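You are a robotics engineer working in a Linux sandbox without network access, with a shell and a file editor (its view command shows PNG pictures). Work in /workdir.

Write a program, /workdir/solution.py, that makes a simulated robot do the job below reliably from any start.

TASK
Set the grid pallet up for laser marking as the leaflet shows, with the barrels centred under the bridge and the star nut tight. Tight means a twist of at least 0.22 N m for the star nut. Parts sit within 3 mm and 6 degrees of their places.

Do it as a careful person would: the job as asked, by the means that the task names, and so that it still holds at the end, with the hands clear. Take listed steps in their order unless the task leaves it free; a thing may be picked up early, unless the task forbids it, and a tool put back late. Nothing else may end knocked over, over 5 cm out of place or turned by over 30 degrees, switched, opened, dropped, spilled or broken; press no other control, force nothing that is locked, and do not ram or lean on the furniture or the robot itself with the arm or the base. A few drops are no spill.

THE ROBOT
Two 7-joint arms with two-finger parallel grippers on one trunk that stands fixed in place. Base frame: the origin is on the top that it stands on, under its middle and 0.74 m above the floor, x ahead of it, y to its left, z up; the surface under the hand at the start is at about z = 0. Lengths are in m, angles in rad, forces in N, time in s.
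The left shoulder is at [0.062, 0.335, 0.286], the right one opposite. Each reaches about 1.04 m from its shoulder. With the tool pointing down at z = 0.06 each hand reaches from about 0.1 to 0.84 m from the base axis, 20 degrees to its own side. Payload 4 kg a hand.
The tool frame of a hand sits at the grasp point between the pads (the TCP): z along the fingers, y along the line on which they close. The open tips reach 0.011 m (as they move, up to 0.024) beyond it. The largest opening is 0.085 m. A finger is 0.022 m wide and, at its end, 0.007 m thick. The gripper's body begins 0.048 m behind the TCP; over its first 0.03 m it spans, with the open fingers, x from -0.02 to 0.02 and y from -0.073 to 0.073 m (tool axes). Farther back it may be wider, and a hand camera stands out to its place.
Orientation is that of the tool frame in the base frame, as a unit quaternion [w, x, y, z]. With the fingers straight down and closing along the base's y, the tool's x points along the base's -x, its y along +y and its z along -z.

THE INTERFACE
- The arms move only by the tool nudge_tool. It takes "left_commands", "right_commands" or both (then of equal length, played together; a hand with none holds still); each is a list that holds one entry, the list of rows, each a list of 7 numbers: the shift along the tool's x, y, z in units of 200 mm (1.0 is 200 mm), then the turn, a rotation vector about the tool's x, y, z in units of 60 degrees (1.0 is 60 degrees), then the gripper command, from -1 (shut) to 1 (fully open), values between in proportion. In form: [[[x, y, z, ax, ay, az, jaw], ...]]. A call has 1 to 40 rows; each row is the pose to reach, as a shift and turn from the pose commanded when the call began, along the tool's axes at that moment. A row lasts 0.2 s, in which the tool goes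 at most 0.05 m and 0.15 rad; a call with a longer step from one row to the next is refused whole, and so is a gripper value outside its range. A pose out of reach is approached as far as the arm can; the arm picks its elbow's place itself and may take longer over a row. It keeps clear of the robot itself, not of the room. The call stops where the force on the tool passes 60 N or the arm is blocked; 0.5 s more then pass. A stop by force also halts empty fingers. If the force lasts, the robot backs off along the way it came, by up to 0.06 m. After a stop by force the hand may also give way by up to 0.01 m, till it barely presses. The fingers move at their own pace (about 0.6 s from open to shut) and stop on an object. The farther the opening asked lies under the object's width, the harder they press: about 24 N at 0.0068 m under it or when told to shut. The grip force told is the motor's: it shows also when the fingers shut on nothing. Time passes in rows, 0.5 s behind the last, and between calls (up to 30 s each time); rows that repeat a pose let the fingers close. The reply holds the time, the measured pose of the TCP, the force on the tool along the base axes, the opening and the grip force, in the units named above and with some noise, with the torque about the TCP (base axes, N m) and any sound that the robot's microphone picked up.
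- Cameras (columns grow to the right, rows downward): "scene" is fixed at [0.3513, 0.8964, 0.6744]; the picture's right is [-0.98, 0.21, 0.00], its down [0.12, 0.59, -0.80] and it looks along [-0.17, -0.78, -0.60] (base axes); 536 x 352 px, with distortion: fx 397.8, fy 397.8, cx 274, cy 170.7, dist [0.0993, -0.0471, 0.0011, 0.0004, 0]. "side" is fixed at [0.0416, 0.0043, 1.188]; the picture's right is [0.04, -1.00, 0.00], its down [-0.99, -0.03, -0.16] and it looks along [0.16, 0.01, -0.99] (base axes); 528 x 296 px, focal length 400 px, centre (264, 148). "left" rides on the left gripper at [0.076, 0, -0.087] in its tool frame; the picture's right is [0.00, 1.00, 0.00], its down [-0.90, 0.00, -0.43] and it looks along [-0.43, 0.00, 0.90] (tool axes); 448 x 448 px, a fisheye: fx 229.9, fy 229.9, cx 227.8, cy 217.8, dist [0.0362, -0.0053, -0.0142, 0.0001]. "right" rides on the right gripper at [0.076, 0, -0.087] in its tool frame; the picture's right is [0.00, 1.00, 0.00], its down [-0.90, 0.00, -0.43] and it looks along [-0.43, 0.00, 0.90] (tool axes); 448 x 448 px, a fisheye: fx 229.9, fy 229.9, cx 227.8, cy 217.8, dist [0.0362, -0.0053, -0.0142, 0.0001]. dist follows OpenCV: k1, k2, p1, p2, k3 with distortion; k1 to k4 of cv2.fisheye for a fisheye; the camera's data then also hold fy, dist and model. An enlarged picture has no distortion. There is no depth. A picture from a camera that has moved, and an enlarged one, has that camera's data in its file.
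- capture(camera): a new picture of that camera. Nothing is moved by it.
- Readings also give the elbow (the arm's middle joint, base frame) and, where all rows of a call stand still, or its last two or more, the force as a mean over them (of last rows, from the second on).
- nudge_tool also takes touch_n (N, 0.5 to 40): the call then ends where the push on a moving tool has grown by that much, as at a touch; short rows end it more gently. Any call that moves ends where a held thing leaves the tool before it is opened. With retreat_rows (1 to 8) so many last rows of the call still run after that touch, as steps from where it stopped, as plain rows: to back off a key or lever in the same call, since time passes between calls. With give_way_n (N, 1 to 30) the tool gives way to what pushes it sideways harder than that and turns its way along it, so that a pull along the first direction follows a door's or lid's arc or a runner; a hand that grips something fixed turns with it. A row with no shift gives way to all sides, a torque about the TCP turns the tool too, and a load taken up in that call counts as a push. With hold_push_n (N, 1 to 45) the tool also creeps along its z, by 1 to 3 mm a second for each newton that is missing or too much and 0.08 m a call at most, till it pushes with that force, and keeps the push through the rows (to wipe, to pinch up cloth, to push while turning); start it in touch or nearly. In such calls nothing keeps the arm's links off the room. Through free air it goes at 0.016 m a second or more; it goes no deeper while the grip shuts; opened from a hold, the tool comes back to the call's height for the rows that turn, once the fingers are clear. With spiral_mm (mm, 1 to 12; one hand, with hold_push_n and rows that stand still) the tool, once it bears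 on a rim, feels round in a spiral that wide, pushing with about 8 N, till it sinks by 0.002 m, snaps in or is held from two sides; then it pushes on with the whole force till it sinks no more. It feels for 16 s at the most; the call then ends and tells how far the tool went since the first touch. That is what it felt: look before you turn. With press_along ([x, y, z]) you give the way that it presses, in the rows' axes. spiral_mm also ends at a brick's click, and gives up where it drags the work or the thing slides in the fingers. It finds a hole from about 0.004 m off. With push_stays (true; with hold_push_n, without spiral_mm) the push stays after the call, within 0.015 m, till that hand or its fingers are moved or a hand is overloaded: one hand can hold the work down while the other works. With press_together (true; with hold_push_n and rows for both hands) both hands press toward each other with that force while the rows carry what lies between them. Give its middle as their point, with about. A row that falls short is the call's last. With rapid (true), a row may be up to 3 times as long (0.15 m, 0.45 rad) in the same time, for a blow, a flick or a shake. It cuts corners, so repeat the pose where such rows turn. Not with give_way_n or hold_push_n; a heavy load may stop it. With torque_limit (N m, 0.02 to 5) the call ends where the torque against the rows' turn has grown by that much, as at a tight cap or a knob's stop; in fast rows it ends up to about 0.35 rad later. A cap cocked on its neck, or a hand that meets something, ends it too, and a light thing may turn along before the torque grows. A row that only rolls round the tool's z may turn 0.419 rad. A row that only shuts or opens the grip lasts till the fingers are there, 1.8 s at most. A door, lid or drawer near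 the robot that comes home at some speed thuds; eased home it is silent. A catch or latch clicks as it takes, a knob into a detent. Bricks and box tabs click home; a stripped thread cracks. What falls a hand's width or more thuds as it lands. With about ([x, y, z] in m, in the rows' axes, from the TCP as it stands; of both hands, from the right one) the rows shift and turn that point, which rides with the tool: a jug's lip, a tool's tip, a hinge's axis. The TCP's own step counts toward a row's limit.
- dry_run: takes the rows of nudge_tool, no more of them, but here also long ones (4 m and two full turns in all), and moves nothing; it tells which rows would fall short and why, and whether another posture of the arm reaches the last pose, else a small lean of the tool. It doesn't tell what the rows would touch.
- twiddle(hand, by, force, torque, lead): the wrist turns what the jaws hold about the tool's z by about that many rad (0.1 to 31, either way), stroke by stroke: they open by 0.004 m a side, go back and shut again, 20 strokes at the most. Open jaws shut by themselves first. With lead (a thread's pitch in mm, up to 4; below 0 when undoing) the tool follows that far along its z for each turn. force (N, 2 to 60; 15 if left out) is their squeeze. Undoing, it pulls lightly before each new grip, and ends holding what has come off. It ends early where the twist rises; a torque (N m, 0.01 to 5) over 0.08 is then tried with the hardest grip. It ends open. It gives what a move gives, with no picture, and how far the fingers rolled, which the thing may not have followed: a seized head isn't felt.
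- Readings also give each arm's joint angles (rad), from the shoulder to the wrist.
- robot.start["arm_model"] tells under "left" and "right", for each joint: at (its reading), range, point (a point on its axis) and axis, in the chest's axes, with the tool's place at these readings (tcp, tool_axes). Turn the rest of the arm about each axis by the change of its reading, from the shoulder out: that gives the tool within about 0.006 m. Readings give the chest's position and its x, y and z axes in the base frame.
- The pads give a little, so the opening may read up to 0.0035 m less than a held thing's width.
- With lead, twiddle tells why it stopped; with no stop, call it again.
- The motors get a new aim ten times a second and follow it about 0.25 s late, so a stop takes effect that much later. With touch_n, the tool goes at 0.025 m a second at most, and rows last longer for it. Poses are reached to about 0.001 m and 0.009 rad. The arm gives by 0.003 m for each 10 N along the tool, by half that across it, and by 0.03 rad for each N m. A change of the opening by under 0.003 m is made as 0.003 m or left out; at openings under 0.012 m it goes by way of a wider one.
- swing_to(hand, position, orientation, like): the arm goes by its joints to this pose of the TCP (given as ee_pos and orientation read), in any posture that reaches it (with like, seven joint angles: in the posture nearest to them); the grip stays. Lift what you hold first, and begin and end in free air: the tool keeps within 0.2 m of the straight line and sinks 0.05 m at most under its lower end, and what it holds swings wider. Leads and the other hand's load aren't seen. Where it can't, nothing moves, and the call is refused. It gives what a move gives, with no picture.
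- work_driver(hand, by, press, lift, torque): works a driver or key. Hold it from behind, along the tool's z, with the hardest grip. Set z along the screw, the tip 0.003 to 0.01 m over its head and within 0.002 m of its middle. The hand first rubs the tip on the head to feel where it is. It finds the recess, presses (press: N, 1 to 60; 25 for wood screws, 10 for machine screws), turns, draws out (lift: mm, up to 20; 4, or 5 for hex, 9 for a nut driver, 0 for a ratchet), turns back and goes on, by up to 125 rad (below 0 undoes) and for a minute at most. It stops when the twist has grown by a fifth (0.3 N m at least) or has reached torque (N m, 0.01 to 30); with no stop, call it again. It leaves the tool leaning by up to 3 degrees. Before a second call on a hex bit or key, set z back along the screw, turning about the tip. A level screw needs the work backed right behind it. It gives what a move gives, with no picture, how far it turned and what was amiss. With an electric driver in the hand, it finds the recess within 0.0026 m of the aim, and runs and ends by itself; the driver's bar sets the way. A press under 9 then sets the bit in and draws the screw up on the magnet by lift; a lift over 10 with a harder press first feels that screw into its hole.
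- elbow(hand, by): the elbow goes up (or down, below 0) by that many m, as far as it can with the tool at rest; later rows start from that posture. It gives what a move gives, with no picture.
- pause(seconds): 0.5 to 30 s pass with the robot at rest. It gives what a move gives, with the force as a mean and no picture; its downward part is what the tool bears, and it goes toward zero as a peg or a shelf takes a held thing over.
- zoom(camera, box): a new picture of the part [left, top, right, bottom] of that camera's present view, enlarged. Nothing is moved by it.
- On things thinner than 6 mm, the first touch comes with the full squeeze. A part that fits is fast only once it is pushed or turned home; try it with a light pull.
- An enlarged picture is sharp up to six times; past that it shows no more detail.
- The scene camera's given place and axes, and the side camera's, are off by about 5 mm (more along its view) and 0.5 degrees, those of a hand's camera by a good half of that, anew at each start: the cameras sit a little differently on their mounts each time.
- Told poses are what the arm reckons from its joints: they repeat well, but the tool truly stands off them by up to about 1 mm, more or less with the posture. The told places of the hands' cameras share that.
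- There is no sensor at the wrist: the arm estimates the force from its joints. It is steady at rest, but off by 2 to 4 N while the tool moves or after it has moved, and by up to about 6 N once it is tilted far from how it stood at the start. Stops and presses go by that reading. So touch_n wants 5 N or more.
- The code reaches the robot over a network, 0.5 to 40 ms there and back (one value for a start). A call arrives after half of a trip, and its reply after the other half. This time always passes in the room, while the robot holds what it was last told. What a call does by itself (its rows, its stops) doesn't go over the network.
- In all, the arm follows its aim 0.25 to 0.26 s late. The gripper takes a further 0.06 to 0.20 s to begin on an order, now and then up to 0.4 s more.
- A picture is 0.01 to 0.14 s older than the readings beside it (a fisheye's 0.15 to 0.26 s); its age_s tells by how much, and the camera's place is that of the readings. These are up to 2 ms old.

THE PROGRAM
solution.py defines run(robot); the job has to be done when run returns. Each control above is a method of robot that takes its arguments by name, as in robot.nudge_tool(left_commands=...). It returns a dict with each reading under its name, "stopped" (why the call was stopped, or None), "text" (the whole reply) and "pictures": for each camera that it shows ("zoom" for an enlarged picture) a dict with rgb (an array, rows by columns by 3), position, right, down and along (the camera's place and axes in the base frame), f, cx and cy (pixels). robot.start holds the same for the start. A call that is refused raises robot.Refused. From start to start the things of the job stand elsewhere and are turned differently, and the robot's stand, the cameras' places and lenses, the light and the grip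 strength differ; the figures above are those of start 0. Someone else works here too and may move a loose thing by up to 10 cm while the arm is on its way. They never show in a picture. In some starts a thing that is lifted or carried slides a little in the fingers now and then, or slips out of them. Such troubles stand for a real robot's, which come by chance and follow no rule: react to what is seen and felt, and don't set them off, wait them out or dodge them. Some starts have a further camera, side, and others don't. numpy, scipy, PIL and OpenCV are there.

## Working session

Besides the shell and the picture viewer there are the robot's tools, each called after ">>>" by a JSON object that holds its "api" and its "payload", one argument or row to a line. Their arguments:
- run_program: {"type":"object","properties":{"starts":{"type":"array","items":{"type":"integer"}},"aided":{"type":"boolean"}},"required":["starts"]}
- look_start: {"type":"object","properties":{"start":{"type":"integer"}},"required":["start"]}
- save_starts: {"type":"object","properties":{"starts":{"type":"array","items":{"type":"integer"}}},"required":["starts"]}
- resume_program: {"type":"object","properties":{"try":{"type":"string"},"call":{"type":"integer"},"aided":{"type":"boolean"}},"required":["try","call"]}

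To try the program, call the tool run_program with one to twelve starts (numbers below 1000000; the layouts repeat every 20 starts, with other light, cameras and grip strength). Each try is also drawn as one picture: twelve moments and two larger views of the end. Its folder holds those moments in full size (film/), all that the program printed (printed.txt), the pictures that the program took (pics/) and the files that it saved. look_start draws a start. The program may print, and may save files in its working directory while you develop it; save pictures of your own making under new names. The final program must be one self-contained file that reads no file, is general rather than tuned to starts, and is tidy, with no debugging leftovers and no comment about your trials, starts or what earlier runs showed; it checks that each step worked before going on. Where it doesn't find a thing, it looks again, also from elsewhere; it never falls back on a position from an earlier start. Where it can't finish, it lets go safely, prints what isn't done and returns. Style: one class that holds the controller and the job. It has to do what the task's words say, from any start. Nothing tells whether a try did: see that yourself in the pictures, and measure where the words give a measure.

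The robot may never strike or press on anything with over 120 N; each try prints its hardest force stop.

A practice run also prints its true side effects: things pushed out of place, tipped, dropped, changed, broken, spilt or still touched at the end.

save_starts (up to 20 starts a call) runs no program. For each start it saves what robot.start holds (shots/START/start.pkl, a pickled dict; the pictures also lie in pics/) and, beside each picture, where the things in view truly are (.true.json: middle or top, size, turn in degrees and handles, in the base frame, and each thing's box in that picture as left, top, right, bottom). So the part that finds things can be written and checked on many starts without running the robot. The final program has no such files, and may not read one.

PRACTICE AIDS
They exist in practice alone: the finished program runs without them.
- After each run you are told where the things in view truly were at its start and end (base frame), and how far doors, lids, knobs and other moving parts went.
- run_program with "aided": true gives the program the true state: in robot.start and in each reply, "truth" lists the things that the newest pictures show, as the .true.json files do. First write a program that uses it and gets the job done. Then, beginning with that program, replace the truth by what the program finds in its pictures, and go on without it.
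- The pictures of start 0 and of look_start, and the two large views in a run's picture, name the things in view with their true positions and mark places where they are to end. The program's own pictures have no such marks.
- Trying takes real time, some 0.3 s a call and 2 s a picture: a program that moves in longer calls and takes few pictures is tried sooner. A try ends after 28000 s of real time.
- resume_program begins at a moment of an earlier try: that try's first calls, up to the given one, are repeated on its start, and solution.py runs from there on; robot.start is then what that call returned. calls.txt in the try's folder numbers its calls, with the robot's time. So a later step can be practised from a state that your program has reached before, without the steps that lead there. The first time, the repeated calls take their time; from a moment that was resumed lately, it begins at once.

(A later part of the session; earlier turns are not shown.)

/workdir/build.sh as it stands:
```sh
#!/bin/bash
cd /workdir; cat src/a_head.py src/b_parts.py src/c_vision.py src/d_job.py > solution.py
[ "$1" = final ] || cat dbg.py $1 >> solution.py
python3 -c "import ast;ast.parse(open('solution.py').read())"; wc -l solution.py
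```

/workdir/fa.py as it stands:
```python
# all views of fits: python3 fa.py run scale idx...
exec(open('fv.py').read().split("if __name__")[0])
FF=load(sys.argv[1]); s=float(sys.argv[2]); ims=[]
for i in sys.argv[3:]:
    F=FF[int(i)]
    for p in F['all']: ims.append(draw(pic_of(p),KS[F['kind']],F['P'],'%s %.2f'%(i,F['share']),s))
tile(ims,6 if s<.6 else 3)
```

View /workdir/m.png

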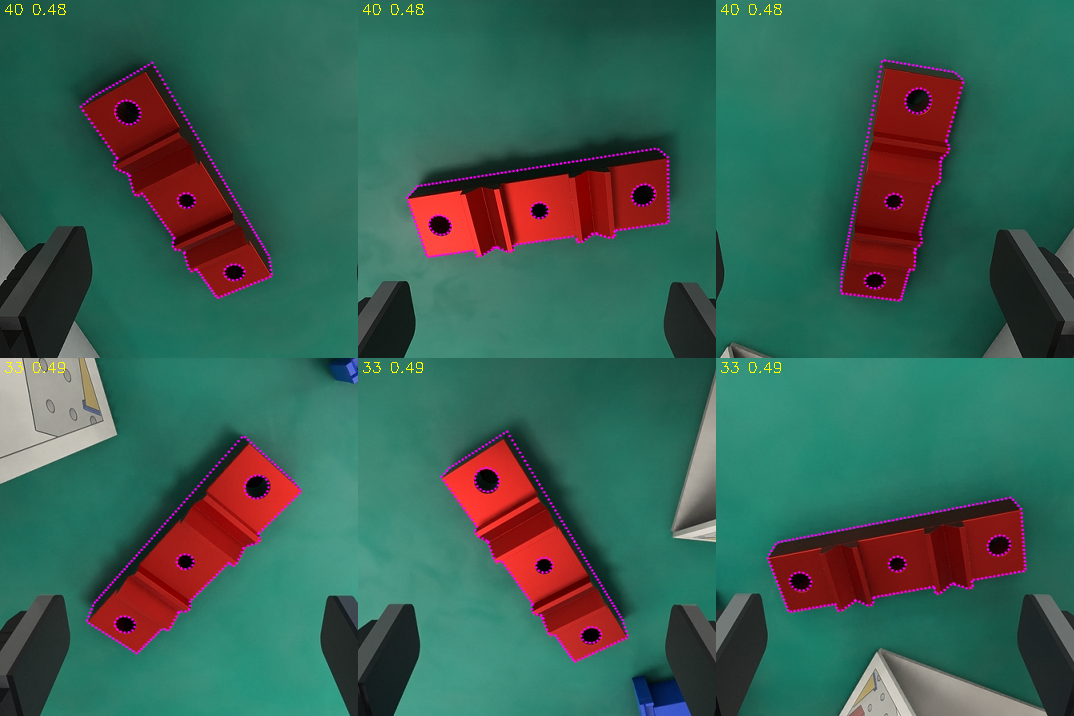

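```bash
cd /workdir && grep -E "locate.*block" runs/*/log.txt | cut -c1-170; grep -E "locate.*nest" runs/*/log.txt | awk '{print $1,$2,$3,$(NF-2),$(NF-1),$NF}' | cut -c1-120
```

```text
runs/021_start129/log.txt: 308.9    locate#30  block at [388.3  93.7  34. ] share 0.52 [388.9  95.3  37.5] yaw 117.5 tilt 2.7| true [389.  95.  37.] yaw 118.0 tilt 3
runs/021_start132/log.txt: 571.1    locate#51  block at [396.7  68.1  20. ] share 0.33 [397.6  65.9  19.8] yaw 3.3 tilt 86.5| true [397.  75.  20.] yaw -177.0 tilt 90
runs/021_start132/log.txt: 589.6    locate#52  block at [ 390.1 -140.1   34. ] share 0.00 [ 388.9 -127.5   -8. ] yaw 72.3 tilt 3.6| true [397.  75.  20.] yaw -177.0 tilt 
runs/021_start132/log.txt: 617.9    locate#53  block at [430.7 -35.9  94. ] share 0.02 [441.1 -41.2 173.3] yaw 79.4 tilt 95.8| true [397.  75.  20.] yaw -177.0 tilt 90
runs/021_start132/log.txt: 635.1    locate#54  block at [456.7  68.1  74. ] share 0.17 [427.8  68.   35.3] yaw -173.8 tilt 117.5| true [397.  75.  20.] yaw -177.0 tilt 90
runs/021_start132/log.txt: 652.5    locate#55  block at [346.7  56.1  74. ] share 0.20 [382.7  69.7  28.5] yaw -1.4 tilt 113.8| true [397.  75.  20.] yaw -177.0 tilt 90
runs/021_start132/log.txt: 708.1    locate#57  block at [397.8  66.4  20. ] share 0.33 [397.5  63.4  20.6] yaw 4.2 tilt 82.1| true [397.  73.  20.] yaw -176.0 tilt 90
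runs/021_start132/log.txt: 725.9    locate#58  block at [335.8  86.4  74. ] share 0.12 [364.7  70.7  39. ] yaw -7.2 tilt 51.7| true [397.  73.  20.] yaw -176.0 tilt 90
runs/021_start132/log.txt: 755.5    locate#59  block at [441.8 110.4  74. ] share 0.28 [417.9  77.2  24. ] yaw -174.8 tilt 88.4| true [397.  73.  20.] yaw -176.0 tilt 90
runs/021_start132/log.txt: 782.9    locate#60  block at [415.8  22.4  74. ] share 0.11 [403.2  43.2  -5.9] yaw 140.6 tilt 89.5| true [397.  73.  20.] yaw -176.0 tilt 90
runs/021_start132/log.txt: 811.1    locate#61  block at [435.8  24.4  74. ] share 0.18 [401.9  50.8 109.8] yaw 132.6 tilt 102.2| true [397.  73.  20.] yaw -176.0 tilt 90
runs/021_start132/log.txt: 856.5    locate#63  block at [397.5  67.4  20. ] share 0.33 [397.6  63.4  20.9] yaw 4.1 tilt 81.6| true [397.  73.  20.] yaw -176.0 tilt 90
runs/021_start132/log.txt: 885.6    locate#64  block at [335.5  85.4  74. ] share 0.23 [365.9  75.   27. ] yaw -179.0 tilt 90.9| true [397.  73.  20.] yaw -176.0 tilt 90
runs/021_start132/log.txt: 902.9    locate#65  block at [445.5 109.4  74. ] share 0.31 [439.8  78.1  22.7] yaw -176.0 tilt 84.9| true [397.  73.  20.] yaw -176.0 tilt 90
runs/021_start132/log.txt: 930.9    locate#66  block at [415.5  21.4  74. ] share 0.15 [395.3  60.5  90.8] yaw 25.1 tilt 93.2| true [397.  73.  20.] yaw -176.0 tilt 90
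runs/021_start132/log.txt: 958.2    locate#67  block at [423.5 107.4  74. ] share 0.41 [410.9  75.8  22.1] yaw -176.0 tilt 85.5| true [397.  73.  20.] yaw -176.0 tilt 90
runs/024_start122/log.txt: 683.9    locate#60  block at [365.  204.7  34. ] share 0.51 [367.7 205.   34.2] yaw 168.7 tilt 18.0| true [368. 205.  35.] yaw 169.0 tilt 17
runs/024_start124/log.txt: 565.0    locate#53  block at [192.  135.8  14. ] share 0.52 [190.5 135.2  21.2] yaw 37.3 tilt 6.2| true [190. 135.  21.] yaw 37.0 tilt 6
runs/024_start126/log.txt: 662.7    locate#66  block at [488.7  67.2  14. ] share 0.71 [488.3  66.1  14.2] yaw -85.2 tilt 177.3| true [489.  66.  14.] yaw 95.0 tilt 180
runs/027_start205/log.txt: 437.0    locate#47  block at [471.9 286.5  14. ] share 0.51 [470.8 287.5  12.5] yaw 124.0 tilt 1.8| true [470. 288.  14.] yaw -56.0 tilt 0
runs/027_start213/log.txt: 685.0    locate#97  block at [494.5 376.6  14. ] share 0.57 [493.8 375.6  13.4] yaw -75.4 tilt 0.7| true [493. 377.  14.] yaw -75.0 tilt 0
runs/028_start213/log.txt: 595.9    locate#130  block at [494.5 376.6  14. ] share 0.57 [493.7 375.9  13.4] yaw 104.6 tilt 1.0| true [493. 377.  14.] yaw -75.0 tilt 0
runs/029_start227/log.txt: 613.7    locate#64  block at [528.6 431.8  14. ] share 0.60 [527.2 430.6  13.7] yaw -163.4 tilt 1.0
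runs/029_start227/log.txt: 738.6    locate#87  block at [509.4 419.8  14. ] share 0.60 [508.9 420.2  13.7] yaw -164.9 tilt 0.2
runs/029_start239/log.txt: 411.4    locate#52  block at [455.6 275.7  14. ] share 0.59 [453.8 276.6  13.2] yaw 169.2 tilt 1.9
runs/033_start227/log.txt: 363.1    locate#36  block at [603.4 329.6  14. ] share 0.48 [603.1 329.6  13.4] yaw -80.6 tilt 0.3
runs/033_start242/log.txt: 320.7    locate#30  block at [469.9 231.6  14. ] share 0.57 [469.9 232.1  13.8] yaw -176.2 tilt 2.5
runs/033_start249/log.txt: 294.0    locate#29  block at [463.8 358.8  14. ] share 0.48 [463.3 357.5  13.6] yaw -145.0 tilt 1.2
runs/018_start47/log.txt: 346.6 locate#34 95.0 tilt 0
runs/021_start129/log.txt: 442.1 locate#42 -82.0 tilt 16
runs/021_start131/log.txt: 635.7 locate#49 -92.0 tilt 0
runs/021_start131/log.txt: 697.2 locate#52 -99.0 tilt 90
runs/021_start131/log.txt: 725.0 locate#53 -99.0 tilt 90
runs/021_start131/log.txt: 753.2 locate#54 -99.0 tilt 90
runs/021_start131/log.txt: 771.2 locate#55 -99.0 tilt 90
runs/021_start131/log.txt: 864.9 locate#61 116.0 tilt 69
runs/021_start131/log.txt: 923.9 locate#62 118.0 tilt 0
runs/027_start207/log.txt: 470.7 locate#46 88.0 tilt 0
runs/027_start213/log.txt: 762.6 locate#104 -143.0 tilt 0
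runs/028_start205/log.txt: 446.9 locate#64 -106.0 tilt 0
runs/028_start205/log.txt: 523.4 locate#81 -96.0 tilt 0
runs/028_start205/log.txt: 602.7 locate#98 87.0 tilt 0
runs/028_start205/log.txt: 683.6 locate#115 -99.0 tilt 0
runs/028_start205/log.txt: 770.5 locate#132 135.0 tilt 0
runs/028_start213/log.txt: 669.9 locate#149 -143.0 tilt 0
runs/028_start215/log.txt: 389.7 locate#54 80.0 tilt 0
runs/028_start215/log.txt: 483.3 locate#71 -28.0 tilt 0
runs/029_start231/log.txt: 809.1 locate#184 -95.2 tilt 0.5
runs/029_start231/log.txt: 887.9 locate#195 83.1 tilt 0.4
runs/032_start207/log.txt: 606.5 locate#87 93.2 tilt 6.1
runs/032_start227/log.txt: 457.8 locate#67 93.6 tilt 0.5
runs/032_start231/log.txt: 461.0 locate#72 -94.5 tilt 0.8
runs/033_start241/log.txt: 406.7 locate#46 -94.0 tilt 2.0
```

```bash
cd /workdir && cat fv.py | head -30; python3 fa.py 021_start132 0.8 51 67 >/dev/null; grep -h -E "SLIP" runs/02[69]_*/log.txt runs/03[23]_*/log.txt runs/018_*/log.txt | awk '{print $3,$4}' | sort | uniq -c; ls -d runs/02[69]_* runs/03[23]_* runs/018_* | wc -l
```

```text
# view fits: python3 fv.py run cols scale idx...
exec(open('vt.py').read())
def load(run):
    return pickle.load(open(glob.glob('runs/%s*/fits.pkl'%run)[0],'rb'))
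KS={k.name:k for k in [k for k,_ in KIT]+[PALLET]}
def pic_of(F):
    d=F['data']; rgb=np.float32(d['rgb']*F['gain'])
    return SimpleNamespace(rgb=rgb,pose=F['pose'],f=d['f'],cx=d['cx'],cy=d['cy'],fisheye=d['dist'] if d.get('model')=='fisheye' else None,maps=colour_maps(rgb,F["pose"][2,3]/d["f"]),blinds=F['blinds'],data=d,hand=F['hand'])
if __name__=='__main__':
    FF=load(sys.argv[1]); s=float(sys.argv[3])
    tile([draw(pic_of(FF[int(i)]),KS[FF[int(i)]['kind']],FF[int(i)]['P'],'%s %.2f'%(i,FF[int(i)]['share']),s) for i in sys.argv[4:]],int(sys.argv[2]))
      3 blank tag
      3 clamp bridge
     11 locating pin
      4 plate nest
      3 vee block
42
```

View /workdir/m.png

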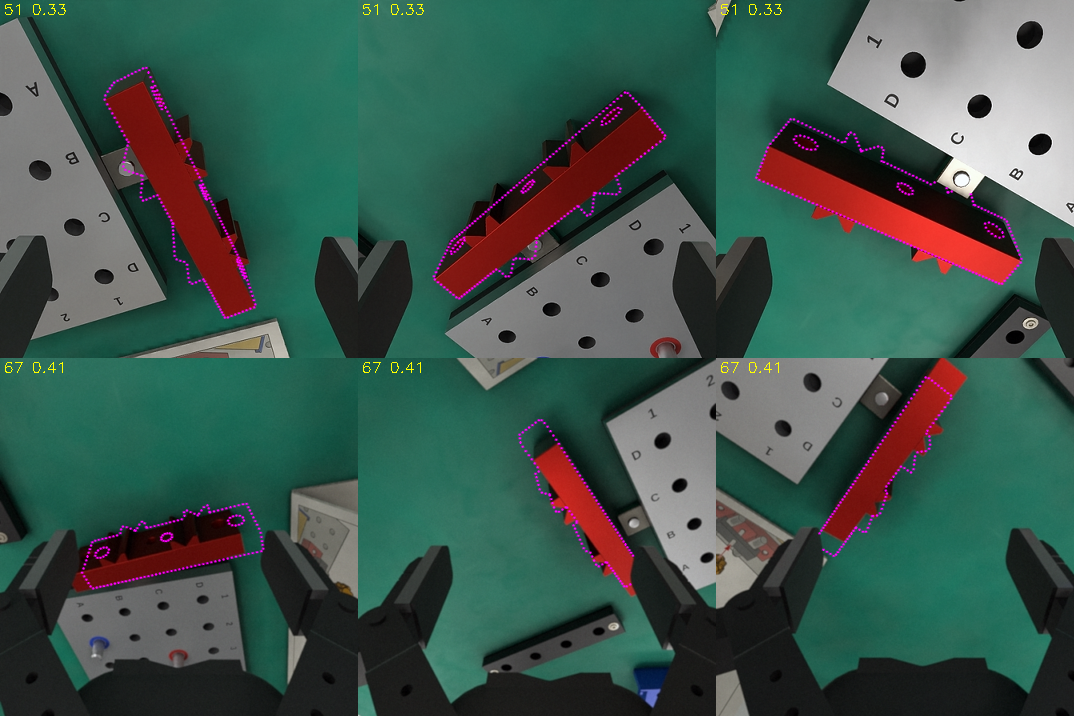

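```bash
cd /workdir && ./build.sh x_slip.py
```

```text
1594 solution.py
```

>>> {"api": "run_program", "payload": {
  "starts": [140,141,143,145,147,148,150,153,155,156,158,159],
  "aided": true
}}

```text
start 140: the program ran to its end; ended at 1045 s after 486 calls; force stops 0; side effects: none; picture: runs/034_start140/film.png
truly, at the start (base frame, m): locating pin middle [0.221, 0.047, 0.015], turned -160.0 degrees; locating pin middle [0.436, 0.275, 0.015], turned 73.0 degrees; locating pin middle [0.163, 0.281, 0.015], turned 158.0 degrees; locating pin middle [0.208, 0.235, 0.015], turned 168.0 degrees; sensor barrel middle [0.29, -0.347, 0.018], turned -90.0 degrees; sensor barrel middle [0.29, -0.399, 0.018], turned -90.0 degrees; plate nest middle [0.236, 0.137, 0.013], turned -140.0 degrees; vee block middle [0.378, 0.402, 0.014], turned -146.0 degrees; blank tag middle [0.293, -0.259, 0.016], turned -87.0 degrees; clamp bridge middle [0.457, -0.39, 0.01], turned -16.0 degrees; star nut middle [0.146, -0.192, 0.013], turned 39.0 degrees; leaflet middle [0.608, -0.025, 0.133], turned -92.0 degrees
truly, at the end (base frame, m): locating pin middle [0.39, 0.02, 0.023], turned -165.0 degrees; locating pin middle [0.31, 0.06, 0.023], turned -33.0 degrees; locating pin middle [0.31, -0.02, 0.023], turned -169.0 degrees; locating pin middle [0.39, -0.1, 0.023], turned 156.0 degrees; sensor barrel middle [0.39, -0.01, 0.052], turned -90.0 degrees; sensor barrel middle [0.39, -0.07, 0.052], turned -90.0 degrees; plate nest middle [0.31, 0.02, 0.033], turned -90.0 degrees; vee block middle [0.39, -0.04, 0.034], turned 90.0 degrees; blank tag middle [0.31, 0.02, 0.044], turned -90.0 degrees; clamp bridge middle [0.39, -0.041, 0.061],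 turned 90.0 degrees; star nut middle [0.39, -0.04, 0.083], turned 168.0 degrees

start 141: the program ran to its end; ended at 1696 s after 820 calls; force stops 0; side effects: none; picture: runs/034_start141/film.png
truly, at the start (base frame, m): locating pin middle [0.206, 0.264, 0.015], turned -1.0 degrees; locating pin middle [0.143, 0.051, 0.015], turned -96.0 degrees; locating pin middle [0.235, 0.11, 0.015], turned -45.0 degrees; locating pin middle [0.344, 0.23, 0.015], turned -105.0 degrees; sensor barrel middle [0.29, -0.347, 0.018], turned -90.0 degrees; sensor barrel middle [0.29, -0.399, 0.018], turned -90.0 degrees; plate nest middle [0.4, 0.477, 0.013], turned 84.0 degrees; vee block middle [0.478, 0.333, 0.014], turned 25.0 degrees; blank tag middle [0.29, -0.253, 0.016], turned -90.0 degrees; clamp bridge middle [0.21, -0.1, 0.01], turned -99.0 degrees; star nut middle [0.515, -0.38, 0.013], turned 163.0 degrees; leaflet middle [0.606, 0.023, 0.133], turned -84.0 degrees
truly, at the end (base frame, m): locating pin middle [0.31, 0.06, 0.023], turned 11.0 degrees; locating pin middle [0.31, -0.02, 0.023], turned -34.0 degrees; sensor barrel middle [0.39, -0.011, 0.053], turned 90.0 degrees; sensor barrel middle [0.389, -0.071, 0.052], turned -90.0 degrees; plate nest middle [0.31, 0.021, 0.033], turned 90.0 degrees; vee block middle [0.39, -0.041, 0.034], turned -90.0 degrees; blank tag middle [0.311, 0.021, 0.044], turned -90.0 degrees; star nut middle [0.199, -0.136, 0.013], turned 113.0 degrees
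Not done: the star nut cannot be set down. Still to be set up: star nut.

start 143: the program ran to its end; ended at 1050 s after 520 calls; force stops 0; side effects: none; picture: runs/034_start143/film.png
truly, at the start (base frame, m): locating pin middle [0.383, 0.249, 0.015], turned -160.0 degrees; locating pin middle [0.119, 0.452, 0.015], turned -119.0 degrees; locating pin middle [0.307, 0.509, 0.015], turned -27.0 degrees; locating pin middle [0.259, 0.319, 0.015], turned 68.0 degrees; sensor barrel middle [0.24, -0.297, 0.018], turned -90.0 degrees; sensor barrel middle [0.24, -0.349, 0.018], turned -90.0 degrees; plate nest middle [0.501, 0.417, 0.013], turned 51.0 degrees; vee block middle [0.009, 0.179, 0.014], turned 130.0 degrees; blank tag middle [0.243, -0.203, 0.016], turned -93.0 degrees; clamp bridge middle [0.463, -0.279, 0.01], turned -66.0 degrees; star nut middle [0.397, -0.184, 0.013], turned -143.0 degrees; leaflet middle [0.547, 0.018, 0.133], turned -87.0 degrees
truly, at the end (base frame, m): locating pin middle [0.34, -0.05, 0.023], turned -170.0 degrees; locating pin middle [0.26, 0.11, 0.023], turned 130.0 degrees; locating pin middle [0.26, 0.03, 0.023], turned -35.0 degrees; locating pin middle [0.34, 0.07, 0.023], turned 171.0 degrees; sensor barrel middle [0.34, 0.04, 0.052], turned -90.0 degrees; sensor barrel middle [0.34, -0.02, 0.052], turned -90.0 degrees; plate nest middle [0.26, 0.07, 0.033], turned -90.0 degrees; vee block middle [0.339, 0.01, 0.034], turned -90.0 degrees; blank tag middle [0.26, 0.07, 0.044], turned -90.0 degrees; clamp bridge middle [0.339, 0.011, 0.061], turned 90.0 degrees; star nut middle [0.34, 0.01, 0.083], turned 113.0 degrees

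start 145: the program ran to its end; ended at 1307 s after 613 calls; force stops 0; side effects: none; picture: runs/034_start145/film.png
truly, at the start (base frame, m): locating pin middle [0.159, 0.211, 0.015], turned 159.0 degrees; locating pin middle [0.423, 0.171, 0.015], turned -138.0 degrees; locating pin middle [0.207, 0.379, 0.015], turned -129.0 degrees; locating pin middle [0.161, 0.122, 0.015], turned -19.0 degrees; sensor barrel middle [0.29, -0.347, 0.018], turned -90.0 degrees; sensor barrel middle [0.29, -0.399, 0.018], turned -90.0 degrees; plate nest middle [0.331, 0.253, 0.013], turned -106.0 degrees; vee block middle [0.47, 0.288, 0.014], turned -56.0 degrees; blank tag middle [0.289, -0.261, 0.016], turned -88.0 degrees; clamp bridge middle [0.192, -0.469, 0.01], turned -40.0 degrees; star nut middle [0.418, -0.25, 0.013], turned 52.0 degrees; leaflet middle [0.62, -0.057, 0.133], turned -91.0 degrees
truly, at the end (base frame, m): locating pin middle [0.31, 0.06, 0.023], turned -131.0 degrees; locating pin middle [0.39, 0.02, 0.023], turned 168.0 degrees; locating pin middle [0.31, -0.02, 0.023], turned 19.0 degrees; locating pin middle [0.39, -0.1, 0.023], turned 82.0 degrees; sensor barrel middle [0.39, -0.01, 0.052], turned -90.0 degrees; sensor barrel middle [0.39, -0.07, 0.052], turned -90.0 degrees; plate nest middle [0.309, 0.019, 0.033], turned -90.0 degrees; vee block middle [0.391, -0.04, 0.034], turned 90.0 degrees; blank tag middle [0.309, 0.019, 0.044], turned -90.0 degrees; clamp bridge middle [0.39, -0.039, 0.061], turned 90.0 degrees; star nut middle [0.39, -0.04, 0.083], turned 170.0 degrees

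start 147: the program ran to its end; ended at 1113 s after 537 calls; force stops 0; side effects: none; picture: runs/034_start147/film.png
truly, at the start (base frame, m): locating pin middle [0.309, 0.173, 0.015], turned 19.0 degrees; locating pin middle [0.137, 0.354, 0.015], turned 156.0 degrees; locating pin middle [0.334, 0.264, 0.015], turned 72.0 degrees; locating pin middle [0.259, 0.153, 0.015], turned -112.0 degrees; sensor barrel middle [0.29, -0.347, 0.018], turned -90.0 degrees; sensor barrel middle [0.29, -0.399, 0.018], turned -90.0 degrees; plate nest middle [0.39, 0.321, 0.013], turned 88.0 degrees; vee block middle [0.555, 0.308, 0.014], turned -80.0 degrees; blank tag middle [0.29, -0.253, 0.016], turned -90.0 degrees; clamp bridge middle [0.455, -0.431, 0.01], turned -13.0 degrees; star nut middle [0.179, -0.264, 0.013], turned 17.0 degrees; leaflet middle [0.583, -0.064, 0.133], turned -102.0 degrees
truly, at the end (base frame, m): locating pin middle [0.39, -0.1, 0.023], turned 9.0 degrees; locating pin middle [0.31, 0.06, 0.023], turned -124.0 degrees; locating pin middle [0.39, 0.02, 0.023], turned 128.0 degrees; sensor barrel middle [0.39, -0.01, 0.052], turned 90.0 degrees; sensor barrel middle [0.39, -0.07, 0.052], turned -90.0 degrees; plate nest middle [0.31, 0.02, 0.033], turned 90.0 degrees; vee block middle [0.391, -0.04, 0.034], turned 90.0 degrees; blank tag middle [0.31, 0.02, 0.044], turned 90.0 degrees; clamp bridge middle [0.39, -0.039, 0.061], turned 90.0 degrees; star nut middle [0.39, -0.04, 0.083], turned 166.0 degrees

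start 148: the program ran to its end; ended at 1740 s after 769 calls; force stops 2, the hardest at 65 N; side effects: none; picture: runs/034_start148/film.png
truly, at the start (base frame, m): locating pin middle [0.404, 0.279, 0.015], turned 91.0 degrees; locating pin middle [0.2, 0.188, 0.015], turned -125.0 degrees; locating pin middle [0.377, 0.33, 0.015], turned 127.0 degrees; locating pin middle [0.233, 0.055, 0.015], turned 163.0 degrees; sensor barrel middle [0.29, -0.247, 0.018], turned -90.0 degrees; sensor barrel middle [0.29, -0.299, 0.018], turned -90.0 degrees; plate nest middle [0.457, 0.421, 0.013], turned 122.0 degrees; vee block middle [0.596, 0.422, 0.014], turned 70.0 degrees; blank tag middle [0.29, -0.153, 0.016], turned -90.0 degrees; clamp bridge middle [0.232, -0.03, 0.01], turned 130.0 degrees; star nut middle [0.107, -0.218, 0.013], turned 82.0 degrees; leaflet middle [0.597, 0.022, 0.133], turned -92.0 degrees
truly, at the end (base frame, m): locating pin middle [0.31, 0.08, 0.023], turned -178.0 degrees; locating pin middle [0.31, 0.16, 0.023], turned -1.0 degrees; locating pin middle [0.39, 0.12, 0.023], turned 49.0 degrees; locating pin middle [0.39, 0.0, 0.023], turned -33.0 degrees; sensor barrel middle [0.29, -0.247, 0.018], turned -90.0 degrees; sensor barrel middle [0.29, -0.299, 0.018], turned -90.0 degrees; plate nest middle [0.457, 0.421, 0.013], turned 122.0 degrees; vee block middle [0.138, -0.1, 0.074], turned 45.0 degrees; blank tag middle [0.343, -0.134, 0.005], turned -155.0 degrees; clamp bridge middle [0.232, -0.03, 0.01], turned 130.0 degrees; star nut middle [0.155, -0.265, 0.015], turned 61.0 degrees
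Not done: the vee block could not be put in its place. Still to be set up: vee block, plate nest, blank tag, sensor barrel, sensor barrel, clamp bridge, star nut.

start 150: the program ran to its end; ended at 1804 s after 741 calls; force stops 0; side effects: none; picture: runs/034_start150/film.png
truly, at the start (base frame, m): locating pin middle [0.464, 0.339, 0.015], turned 174.0 degrees; locating pin middle [0.507, 0.491, 0.015], turned -166.0 degrees; locating pin middle [0.455, 0.292, 0.015], turned -143.0 degrees; locating pin middle [0.546, 0.37, 0.015], turned 121.0 degrees; sensor barrel middle [0.29, -0.247, 0.018], turned -90.0 degrees; sensor barrel middle [0.29, -0.299, 0.018], turned -90.0 degrees; plate nest middle [0.309, 0.33, 0.013], turned -104.0 degrees; vee block middle [0.339, 0.553, 0.014], turned 73.0 degrees; blank tag middle [0.293, -0.162, 0.016], turned -87.0 degrees; clamp bridge middle [0.15, -0.074, 0.01], turned -35.0 degrees; star nut middle [0.162, -0.282, 0.013], turned -32.0 degrees; leaflet middle [0.61, 0.037, 0.133], turned -86.0 degrees
truly, at the end (base frame, m): locating pin middle [0.31, 0.16, 0.023], turned -174.0 degrees; locating pin middle [0.31, 0.08, 0.023], turned -154.0 degrees; locating pin middle [0.39, 0.12, 0.023], turned 79.0 degrees; sensor barrel middle [0.29, -0.247, 0.018], turned -90.0 degrees; sensor barrel middle [0.29, -0.299, 0.018], turned -90.0 degrees; plate nest middle [0.336, 0.145, 0.043], turned -87.0 degrees; vee block middle [0.391, 0.059, 0.034], turned 90.0 degrees; blank tag middle [0.293, -0.162, 0.016], turned -87.0 degrees; clamp bridge middle [0.15, -0.074, 0.01], turned -35.0 degrees; star nut middle [0.162, -0.282, 0.013], turned -32.0 degrees
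Not done: the plate nest could not be put in its place. Still to be set up: plate nest, blank tag, sensor barrel, sensor barrel, clamp bridge, star nut.

start 153: the program ran to its end; ended at 2445 s after 1028 calls; force stops 0; side effects: none; picture: runs/034_start153/film.png
truly, at the start (base frame, m): locating pin middle [0.215, 0.056, 0.015], turned 77.0 degrees; locating pin middle [0.391, 0.188, 0.015], turned -19.0 degrees; locating pin middle [0.192, 0.26, 0.015], turned -96.0 degrees; locating pin middle [0.225, 0.164, 0.015], turned -63.0 degrees; sensor barrel middle [0.29, -0.297, 0.018], turned -90.0 degrees; sensor barrel middle [0.29, -0.349, 0.018], turned -90.0 degrees; plate nest middle [0.363, 0.405, 0.013], turned -142.0 degrees; vee block middle [0.493, 0.377, 0.014], turned -75.0 degrees; blank tag middle [0.29, -0.203, 0.016], turned -90.0 degrees; clamp bridge middle [0.393, -0.358, 0.01], turned -77.0 degrees; star nut middle [0.072, -0.109, 0.013], turned 38.0 degrees; leaflet middle [0.572, -0.076, 0.133], turned -90.0 degrees
truly, at the end (base frame, m): locating pin middle [0.39, 0.07, 0.023], turned 175.0 degrees; locating pin middle [0.39, -0.05, 0.023], turned -34.0 degrees; sensor barrel middle [0.4, 0.041, 0.052], turned -90.0 degrees; sensor barrel middle [0.393, -0.019, 0.053], turned -90.0 degrees; plate nest middle [0.309, 0.071, 0.033], turned -90.0 degrees; vee block middle [0.391, 0.011, 0.034], turned 90.0 degrees; blank tag middle [0.309, 0.071, 0.044], turned -90.0 degrees; clamp bridge middle [0.391, 0.011, 0.062], turned -91.0 degrees; star nut middle [0.357, 0.01, 0.039], turned 29.0 degrees
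Not done: the star nut could not be put in its place. Still to be set up: star nut.

start 155: the program ran to its end; ended at 1179 s after 588 calls; force stops 0; side effects: none; picture: runs/034_start155/film.png
truly, at the start (base frame, m): locating pin middle [0.137, 0.188, 0.015], turned -6.0 degrees; locating pin middle [0.109, 0.079, 0.015], turned 105.0 degrees; locating pin middle [0.096, 0.134, 0.015], turned -130.0 degrees; locating pin middle [0.28, 0.466, 0.015], turned 134.0 degrees; sensor barrel middle [0.24, -0.297, 0.018], turned -90.0 degrees; sensor barrel middle [0.24, -0.349, 0.018], turned -90.0 degrees; plate nest middle [0.37, 0.447, 0.013], turned 80.0 degrees; vee block middle [0.403, 0.313, 0.014], turned -12.0 degrees; blank tag middle [0.24, -0.203, 0.016], turned -90.0 degrees; clamp bridge middle [0.43, -0.306, 0.01], turned 171.0 degrees; star nut middle [0.153, 0.029, 0.013], turned -111.0 degrees; leaflet middle [0.565, -0.014, 0.133], turned -91.0 degrees
truly, at the end (base frame, m): locating pin middle [0.26, 0.11, 0.023], turned 117.0 degrees; locating pin middle [0.34, 0.07, 0.023], turned 139.0 degrees; locating pin middle [0.26, 0.03, 0.023], turned 11.0 degrees; sensor barrel middle [0.34, 0.04, 0.052], turned -90.0 degrees; sensor barrel middle [0.34, -0.02, 0.052], turned 90.0 degrees; plate nest middle [0.26, 0.07, 0.033], turned 90.0 degrees; vee block middle [0.34, 0.01, 0.034], turned -90.0 degrees; blank tag middle [0.26, 0.07, 0.044], turned -90.0 degrees; clamp bridge middle [0.34, 0.009, 0.061], turned -92.0 degrees; star nut middle [0.34, 0.01, 0.083], turned -14.0 degrees

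start 156: the program ran to its end; ended at 1241 s after 628 calls; force stops 0; side effects: none; picture: runs/034_start156/film.png
truly, at the start (base frame, m): locating pin middle [0.271, 0.218, 0.015], turned -58.0 degrees; locating pin middle [0.192, 0.342, 0.015], turned 131.0 degrees; locating pin middle [0.243, 0.054, 0.015], turned -96.0 degrees; locating pin middle [0.155, 0.119, 0.015], turned 41.0 degrees; sensor barrel middle [0.29, -0.297, 0.018], turned -90.0 degrees; sensor barrel middle [0.29, -0.349, 0.018], turned -90.0 degrees; plate nest middle [0.406, 0.352, 0.013], turned -141.0 degrees; vee block middle [0.574, 0.342, 0.014], turned -70.0 degrees; blank tag middle [0.285, -0.204, 0.016], turned -89.0 degrees; clamp bridge middle [0.418, -0.29, 0.01], turned -148.0 degrees; star nut middle [0.409, -0.104, 0.013], turned -12.0 degrees; leaflet middle [0.614, 0.02, 0.133], turned -90.0 degrees
truly, at the end (base frame, m): locating pin middle [0.39, -0.05, 0.023], turned -70.0 degrees; locating pin middle [0.31, 0.11, 0.023], turned 143.0 degrees; locating pin middle [0.31, 0.03, 0.023], turned -85.0 degrees; locating pin middle [0.39, 0.07, 0.023], turned 142.0 degrees; sensor barrel middle [0.39, 0.041, 0.052], turned 90.0 degrees; sensor barrel middle [0.39, -0.019, 0.052], turned -90.0 degrees; plate nest middle [0.31, 0.07, 0.033], turned 90.0 degrees; vee block middle [0.389, 0.011, 0.034], turned -90.0 degrees; blank tag middle [0.31, 0.069, 0.044], turned -90.0 degrees; clamp bridge middle [0.391, 0.011, 0.061], turned -90.0 degrees; star nut middle [0.39, 0.01, 0.083], turned -14.0 degrees

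start 158: the program ran to its end; ended at 2352 s after 962 calls; force stops 0; side effects: none; picture: runs/034_start158/film.png
truly, at the start (base frame, m): locating pin middle [0.215, 0.116, 0.015], turned 6.0 degrees; locating pin middle [0.256, 0.403, 0.015], turned 97.0 degrees; locating pin middle [0.323, 0.382, 0.015], turned 64.0 degrees; locating pin middle [0.475, -0.037, 0.015], turned -123.0 degrees; sensor barrel middle [0.29, -0.347, 0.018], turned -90.0 degrees; sensor barrel middle [0.29, -0.399, 0.018], turned -90.0 degrees; plate nest middle [0.345, 0.248, 0.013], turned 116.0 degrees; vee block middle [0.475, 0.298, 0.014], turned 74.0 degrees; blank tag middle [0.29, -0.253, 0.016], turned -90.0 degrees; clamp bridge middle [0.24, -0.025, 0.01], turned -111.0 degrees; star nut middle [0.205, -0.156, 0.013], turned 83.0 degrees; leaflet middle [0.622, -0.013, 0.133], turned -90.0 degrees
truly, at the end (base frame, m): locating pin middle [0.39, 0.02, 0.023], turned 107.0 degrees; locating pin middle [0.31, -0.02, 0.023], turned -139.0 degrees; locating pin middle [0.39, -0.1, 0.023], turned -36.0 degrees; locating pin middle [0.31, 0.06, 0.023], turned -38.0 degrees; sensor barrel middle [0.391, -0.071, 0.052], turned -90.0 degrees; sensor barrel middle [0.39, -0.011, 0.052], turned -90.0 degrees; plate nest middle [0.31, 0.02, 0.033], turned -90.0 degrees; vee block middle [0.39, -0.041, 0.034], turned -90.0 degrees; blank tag middle [0.31, 0.019, 0.044], turned -90.0 degrees; clamp bridge middle [0.391, -0.041, 0.061], turned -90.0 degrees; star nut middle [0.39, -0.04, 0.083], turned -21.0 degrees

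start 159: the program ran to its end; ended at 1829 s after 849 calls; force stops 0; side effects: none; picture: runs/034_start159/film.png
truly, at the start (base frame, m): locating pin middle [0.345, 0.147, 0.015], turned 77.0 degrees; locating pin middle [0.166, 0.042, 0.015], turned -143.0 degrees; locating pin middle [0.315, 0.299, 0.015], turned -94.0 degrees; locating pin middle [0.127, 0.176, 0.015], turned 60.0 degrees; sensor barrel middle [0.29, -0.397, 0.018], turned -90.0 degrees; sensor barrel middle [0.29, -0.449, 0.018], turned -90.0 degrees; plate nest middle [0.173, -0.087, 0.013], turned 158.0 degrees; vee block middle [0.486, 0.317, 0.014], turned -1.0 degrees; blank tag middle [0.29, -0.303, 0.016], turned -90.0 degrees; clamp bridge middle [0.427, -0.252, 0.01], turned -34.0 degrees; star nut middle [0.205, -0.308, 0.013], turned 27.0 degrees; leaflet middle [0.611, -0.145, 0.133], turned -92.0 degrees
truly, at the end (base frame, m): locating pin middle [0.31, -0.07, 0.023], turned 66.0 degrees; locating pin middle [0.31, 0.01, 0.023], turned -124.0 degrees; locating pin middle [0.39, -0.15, 0.023], turned -103.0 degrees; locating pin middle [0.39, -0.03, 0.023], turned 162.0 degrees; sensor barrel middle [0.39, -0.12, 0.052], turned 90.0 degrees; sensor barrel middle [0.389, -0.06, 0.052], turned 90.0 degrees; plate nest middle [0.31, -0.03, 0.033], turned 90.0 degrees; vee block middle [0.391, -0.09, 0.034], turned -90.0 degrees; blank tag middle [0.31, -0.03, 0.044], turned -90.0 degrees; clamp bridge middle [0.39, -0.09, 0.061], turned -90.0 degrees; star nut middle [0.39, -0.09, 0.083], turned 169.0 degrees
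```

```bash
cd /workdir && cp -r src src_v6 && ls && wc -l src/* && python3 sm.py 034 | head -80
```

```text
build.sh
cal.py
cals.pkl
cands.pkl
dbg.py
dd.py
dev1.py
ed.py
er.py
er2.py
er3.py
er4.py
er5.py
fa.py
fv.py
kin.py
ld.py
lf.py
lf2.py
lg.sh
lib0.py
m.png
m1.png
m_scene.png
m_side.png
mont.py
nt.py
o1.txt
o2.txt
ortho.py
pics
rf.py
runs
shots
sk.py
sk2.py
sk3.py
sk4.py
sk5.py
sk6.py
sk7.py
sk8.py
sk9.py
sm.py
solution.py
src
src_v1
src_v2
src_v3
src_v4
src_v5
src_v6
start0
sv.py
sv2.py
t0.py
t1.py
t2.py
tp.py
tp2.py
tp3.py
tp4.py
ud.py
up.py
vc.py
vs.py
vt.py
vt1.py
vt2.py
vt3.py
vt4.py
vt5.py
vt6.py
vt7.py
vt8.py
x_drop.py
x_move.py
x_post.py
x_slip.py
x_survey.py
x_tag.py
x_tag2.py
  124 src/a_head.py
  154 src/b_parts.py
  343 src/c_vision.py
  872 src/d_job.py
 1493 total
034_start140 put 11 elb 0.35 t 1045.1 INJECT:pin@136 SLIP:pin@136 LOST:pin@153 loc.58 INJECT:bri@555 SLIP:bri@555 LOST:bri@557 loc.80 INJECT:nut@674 SLIP:nut@674 LOST:nut@675 loc.84 
034_start141 put 10 elb 0.37 t 1696.4 UNWIND:Tru@246 INJECT:nes@306 SLIP:nes@306 LOST:nes@307 loc.74 INJECT:bar@467 SLIP:bar@467 LOST:bar@483 loc.20 loc.10 loc.12 loc.16 loc.68 DET@638 INJECT:bri@737 SLIP:bri@737 LOST:bri@738 loc.80 INJECT:nut@876 SLIP:nut@876 LOST:nut@877 loc.85 DET@939 UNWIND:Tru@995 UNWIND:Tru@1020 UNWIND:Tru@1026 TRAVEL:False@1029 ASIDE:nut@1029 DET@1043 UNWIND:Tru@1078 UNWIND:Tru@1103 UNWIND:Tru@1109 TRAVEL:False@1112 ASIDE:nut@1112 DET@1127 UNWIND:Tru@1161 UNWIND:Tru@1186 UNWIND:Tru@1192 TRAVEL:False@1195 ASIDE:nut@1195 DET@1209 UNWIND:Tru@1243 UNWIND:Tru@1268 UNWIND:Tru@1274 TRAVEL:False@1277 ASIDE:nut@1277 DET@1292 UNWIND:Tru@1326 UNWIND:Tru@1351 UNWIND:Tru@1357 TRAVEL:False@1360 ASIDE:nut@1360 DET@1374 UNWIND:Tru@1409 UNWIND:Tru@1434 UNWIND:Tru@1441 TRAVEL:False@1443 ASIDE:nut@1443 DET@1459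 UNWIND:Tru@1493 UNWIND:Tru@1518 UNWIND:Tru@1525 TRAVEL:False@1528 ASIDE:nut@1528 DET@1542 UNWIND:Tru@1578 UNWIND:Tru@1603 UNWIND:Tru@1609 TRAVEL:False@1612 ASIDE:nut@1612 UNWIND:Tru@1628 TRAVEL:False@1631 ASIDE:nut@1631 UNWIND:Tru@1648 UNWIND:Tru@1674 UNWIND:Tru@1682 TRAVEL:False@1684 Not done: the star nut cannot be set down. Still to be set up: star nut.
034_start143 put 11 elb 0.34 t 1050.2 INJECT:pin@137 SLIP:pin@137 LOST:pin@138 loc.65 INJECT:pin@259 SLIP:pin@259 LOST:pin@261 loc.67 SPIRAL@364 SLIP:pin@373 INJECT:tag@500 SLIP:tag@500 LOST:tag@502 loc.93 DET@550 STOP@599 TRAVEL:False@601 SLIP:tag@601 LOST:tag@602 loc.92 
034_start145 put 11 elb 0.31 t 1306.5 INJECT:pin@195 SLIP:pin@195 LOST:pin@210 loc.61 DET@237 INJECT:blo@368 SLIP:blo@368 LOST:blo@392 loc.56 DET@433 LOST:blo@458 loc.55 DET@486 LOST:blo@513 loc.60 DET@541 LOST:blo@568 loc.68 DET@597 LOST:blo@622 loc.69 DET@662 LOST:blo@691 loc.70 SPIRAL@828 INJECT:nut@995 SLIP:nut@995 LOST:nut@996 loc.82 
034_start147 put 11 elb 0 t 1113.0 INJECT:tag@355 SLIP:tag@355 LOST:tag@371 loc.93 DET@411 INJECT:bar@506 SLIP:bar@506 LOST:bar@522 loc.57 INJECT:bar@649 SLIP:bar@649 LOST:bar@665 loc.64 
034_start148 put 4 elb 0.24 t 1739.5 SPIRAL@134 INJECT:pin@170 SLIP:pin@170 LOST:pin@171 loc.55 INJECT:pin@267 SLIP:pin@267 LOST:pin@284 loc.22 loc.21 loc.60 INJECT:blo@469 SLIP:blo@469 LOST:blo@484 loc.60 DET@512 LOST:blo@618 loc.22 UNWIND:Tru@717 STOP@717 UNWIND:Tru@734 UNWIND:Tru@740 STOP@740 TRAVEL:False@743 loc.07 loc.06 loc.18 loc.23 loc.45 loc.42 DET@939 LOST:blo@954 loc.44 DET@982 LOST:blo@1091 loc.25 loc.19 loc.06 loc.12 loc.07 loc.09 loc.05 loc.39 loc.51 loc.54 DET@1437 LOST:blo@1538 loc.27 loc.10 loc.33 loc.59 DET@1691 Not done: the vee block could not be put in its place. Still to be set up: vee block, plate nest, blank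 tag, sensor barrel, sensor barrel, clamp bridge, star nut.
034_start150 put 5 elb 0.24 t 1804.1 INJECT:blo@256 SLIP:blo@256 LOST:blo@257 loc.68 DET@286 PUSH@317 SPIRAL@353 INJECT:nes@410 SLIP:nes@410 LOST:nes@436 loc.69 DET@464 LOST:nes@498 loc.69 DET@526 STOP@557 SLIP:nes@559 LOST:nes@560 loc.00 loc.71 DET@611 LOST:nes@643 loc.67 DET@672 LOST:nes@708 loc.23 loc.65 DET@791 LOST:nes@825 loc.61 DET@854 SLIP:nes@890 STOP@890 LOST:nes@891 loc.00 loc.70 DET@942 LOST:nes@975 loc.14 loc.23 loc.71 DET@1092 LOST:nes@1123 loc.22 loc.66 DET@1208 LOST:nes@1240 loc.22 loc.60 DET@1324 LOST:nes@1356 loc.23 loc.53 DET@1438 LOST:nes@1479 loc.70 DET@1516 LOST:nes@1548 loc.14 loc.23 loc.71 DET@1664 LOST:nes@1696 loc.23 loc.71 Not done: the plate nest could not be put in its place. Still to be set up: plate nest, blank tag, sensor barrel, sensor barrel, clamp bridge, star nut.
034_start153 put 10 elb 0.35 t 2444.8 INJECT:pin@168 SLIP:pin@168 LOST:pin@192 loc.46 DET@240 INJECT:blo@416 SLIP:blo@416 LOST:blo@416 loc.65 INJECT:tag@545 SLIP:tag@545 LOST:tag@546 loc.93 DET@585 INJECT:bri@858 SLIP:bri@858 LOST:bri@859 loc.53 STOP@944 TRAVEL:False@946 SLIP:bri@946 LOST:bri@947 loc.78 DET@1022 INJECT:nut@1164 SLIP:nut@1164 LOST:nut@1165 loc.69 DET@1282 LOST:nut@1333 loc.44 DET@1369 LOST:nut@1408 loc.69 DET@1435 NOPLAN:nut@1481 LOST:nut@1481 loc.70 DET@1537 NOPLAN:nut@1583 LOST:nut@1583 loc.69 NOPLAN:nut@1635 LOST:nut@1635 loc.65 DET@1692 LOST:nut@1759 loc.34 loc.68 NOPLAN:nut@1878 LOST:nut@1878 loc.71 NOPLAN:nut@1934 LOST:nut@1934 loc.70 DET@1990 LOST:nut@2058 loc.72 DET@2097 LOST:nut@2164 loc.69 DET@2202 LOST:nut@2268 loc.70 DET@2306 LOST:nut@2373 loc.69 Not done: the star nut could not be put in its place. Still to be set up: star nut.
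034_start155 put 11 elb 0.34 t 1178.7 INJECT:pin@165 SLIP:pin@165 LOST:pin@166 loc.62 DET@195 INJECT:nes@404 SLIP:nes@404 LOST:nes@406 loc.74 INJECT:tag@499 SLIP:tag@499 LOST:tag@515 loc.93 DET@553 INJECT:bar@645 SLIP:bar@645 LOST:bar@646 loc.60 INJECT:bar@765 SLIP:bar@765 LOST:bar@766 loc.65 INJECT:bri@898 SLIP:bri@898 
034_start156 put 11 elb 0.27 t 1241.2 INJECT:blo@267 SLIP:blo@267 LOST:blo@268 loc.77 DET@298 LOST:blo@325 loc.55 DET@354 INJECT:nes@464 SLIP:nes@464 LOST:nes@480 loc.69 DET@508 INJECT:bar@672 SLIP:bar@672 LOST:bar@674 loc.64 DET@734 INJECT:nut@864 SLIP:nut@864 LOST:nut@864 loc.84 DET@923 
034_start158 put 11 elb 0.43 t 2352.0 STOP@245 SLIP:pin@246 LOST:pin@248 loc.73 STOP@393 TRAVEL:False@395 SLIP:nes@395 LOST:nes@397 loc.72 INJECT:tag@520 SLIP:tag@520 LOST:tag@521 loc.88 DET@558 INJECT:bar@659 SLIP:bar@659 LOST:bar@675 loc.13 loc.00 loc.15 loc.19 loc.11 LOST:bar@877 loc.21 loc.00 loc.20 loc.05 loc.07 DET@1013 LOST:bar@1044 loc.18 loc.00 loc.09 loc.16 loc.19 DET@1198 LOST:bar@1228 loc.24 loc.00 loc.03 loc.32 loc.34 loc.30 LOST:bar@1435 loc.21 loc.10 loc.33 loc.30 loc.10 loc.39 DET@1614 LOST:bar@1648 loc.28 loc.29 loc.16 loc.27 loc.27 loc.66 INJECT:bar@1945 SLIP:bar@1945 LOST:bar@1946 loc.62 
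034_start159 put 14 elb 0.27 t 1828.9 SPIRAL@239 INJECT:nes@321 SLIP:nes@321 LOST:nes@337 loc.59 INJECT:bri@586 SLIP:bri@586 LOST:bri@611 loc.14 loc.48 LOST:bar@735 loc.72 LOST:bar@786 loc.73 LOST:bar@912 loc.05 loc.15 loc.75 STOP@1091 SLIP:bar@1092 LOST:bar@1093 loc.24 loc.14 loc.22 loc.31 loc.40 DET@1275 LOST:bar@1373 loc.28 loc.75 DET@1443 
```

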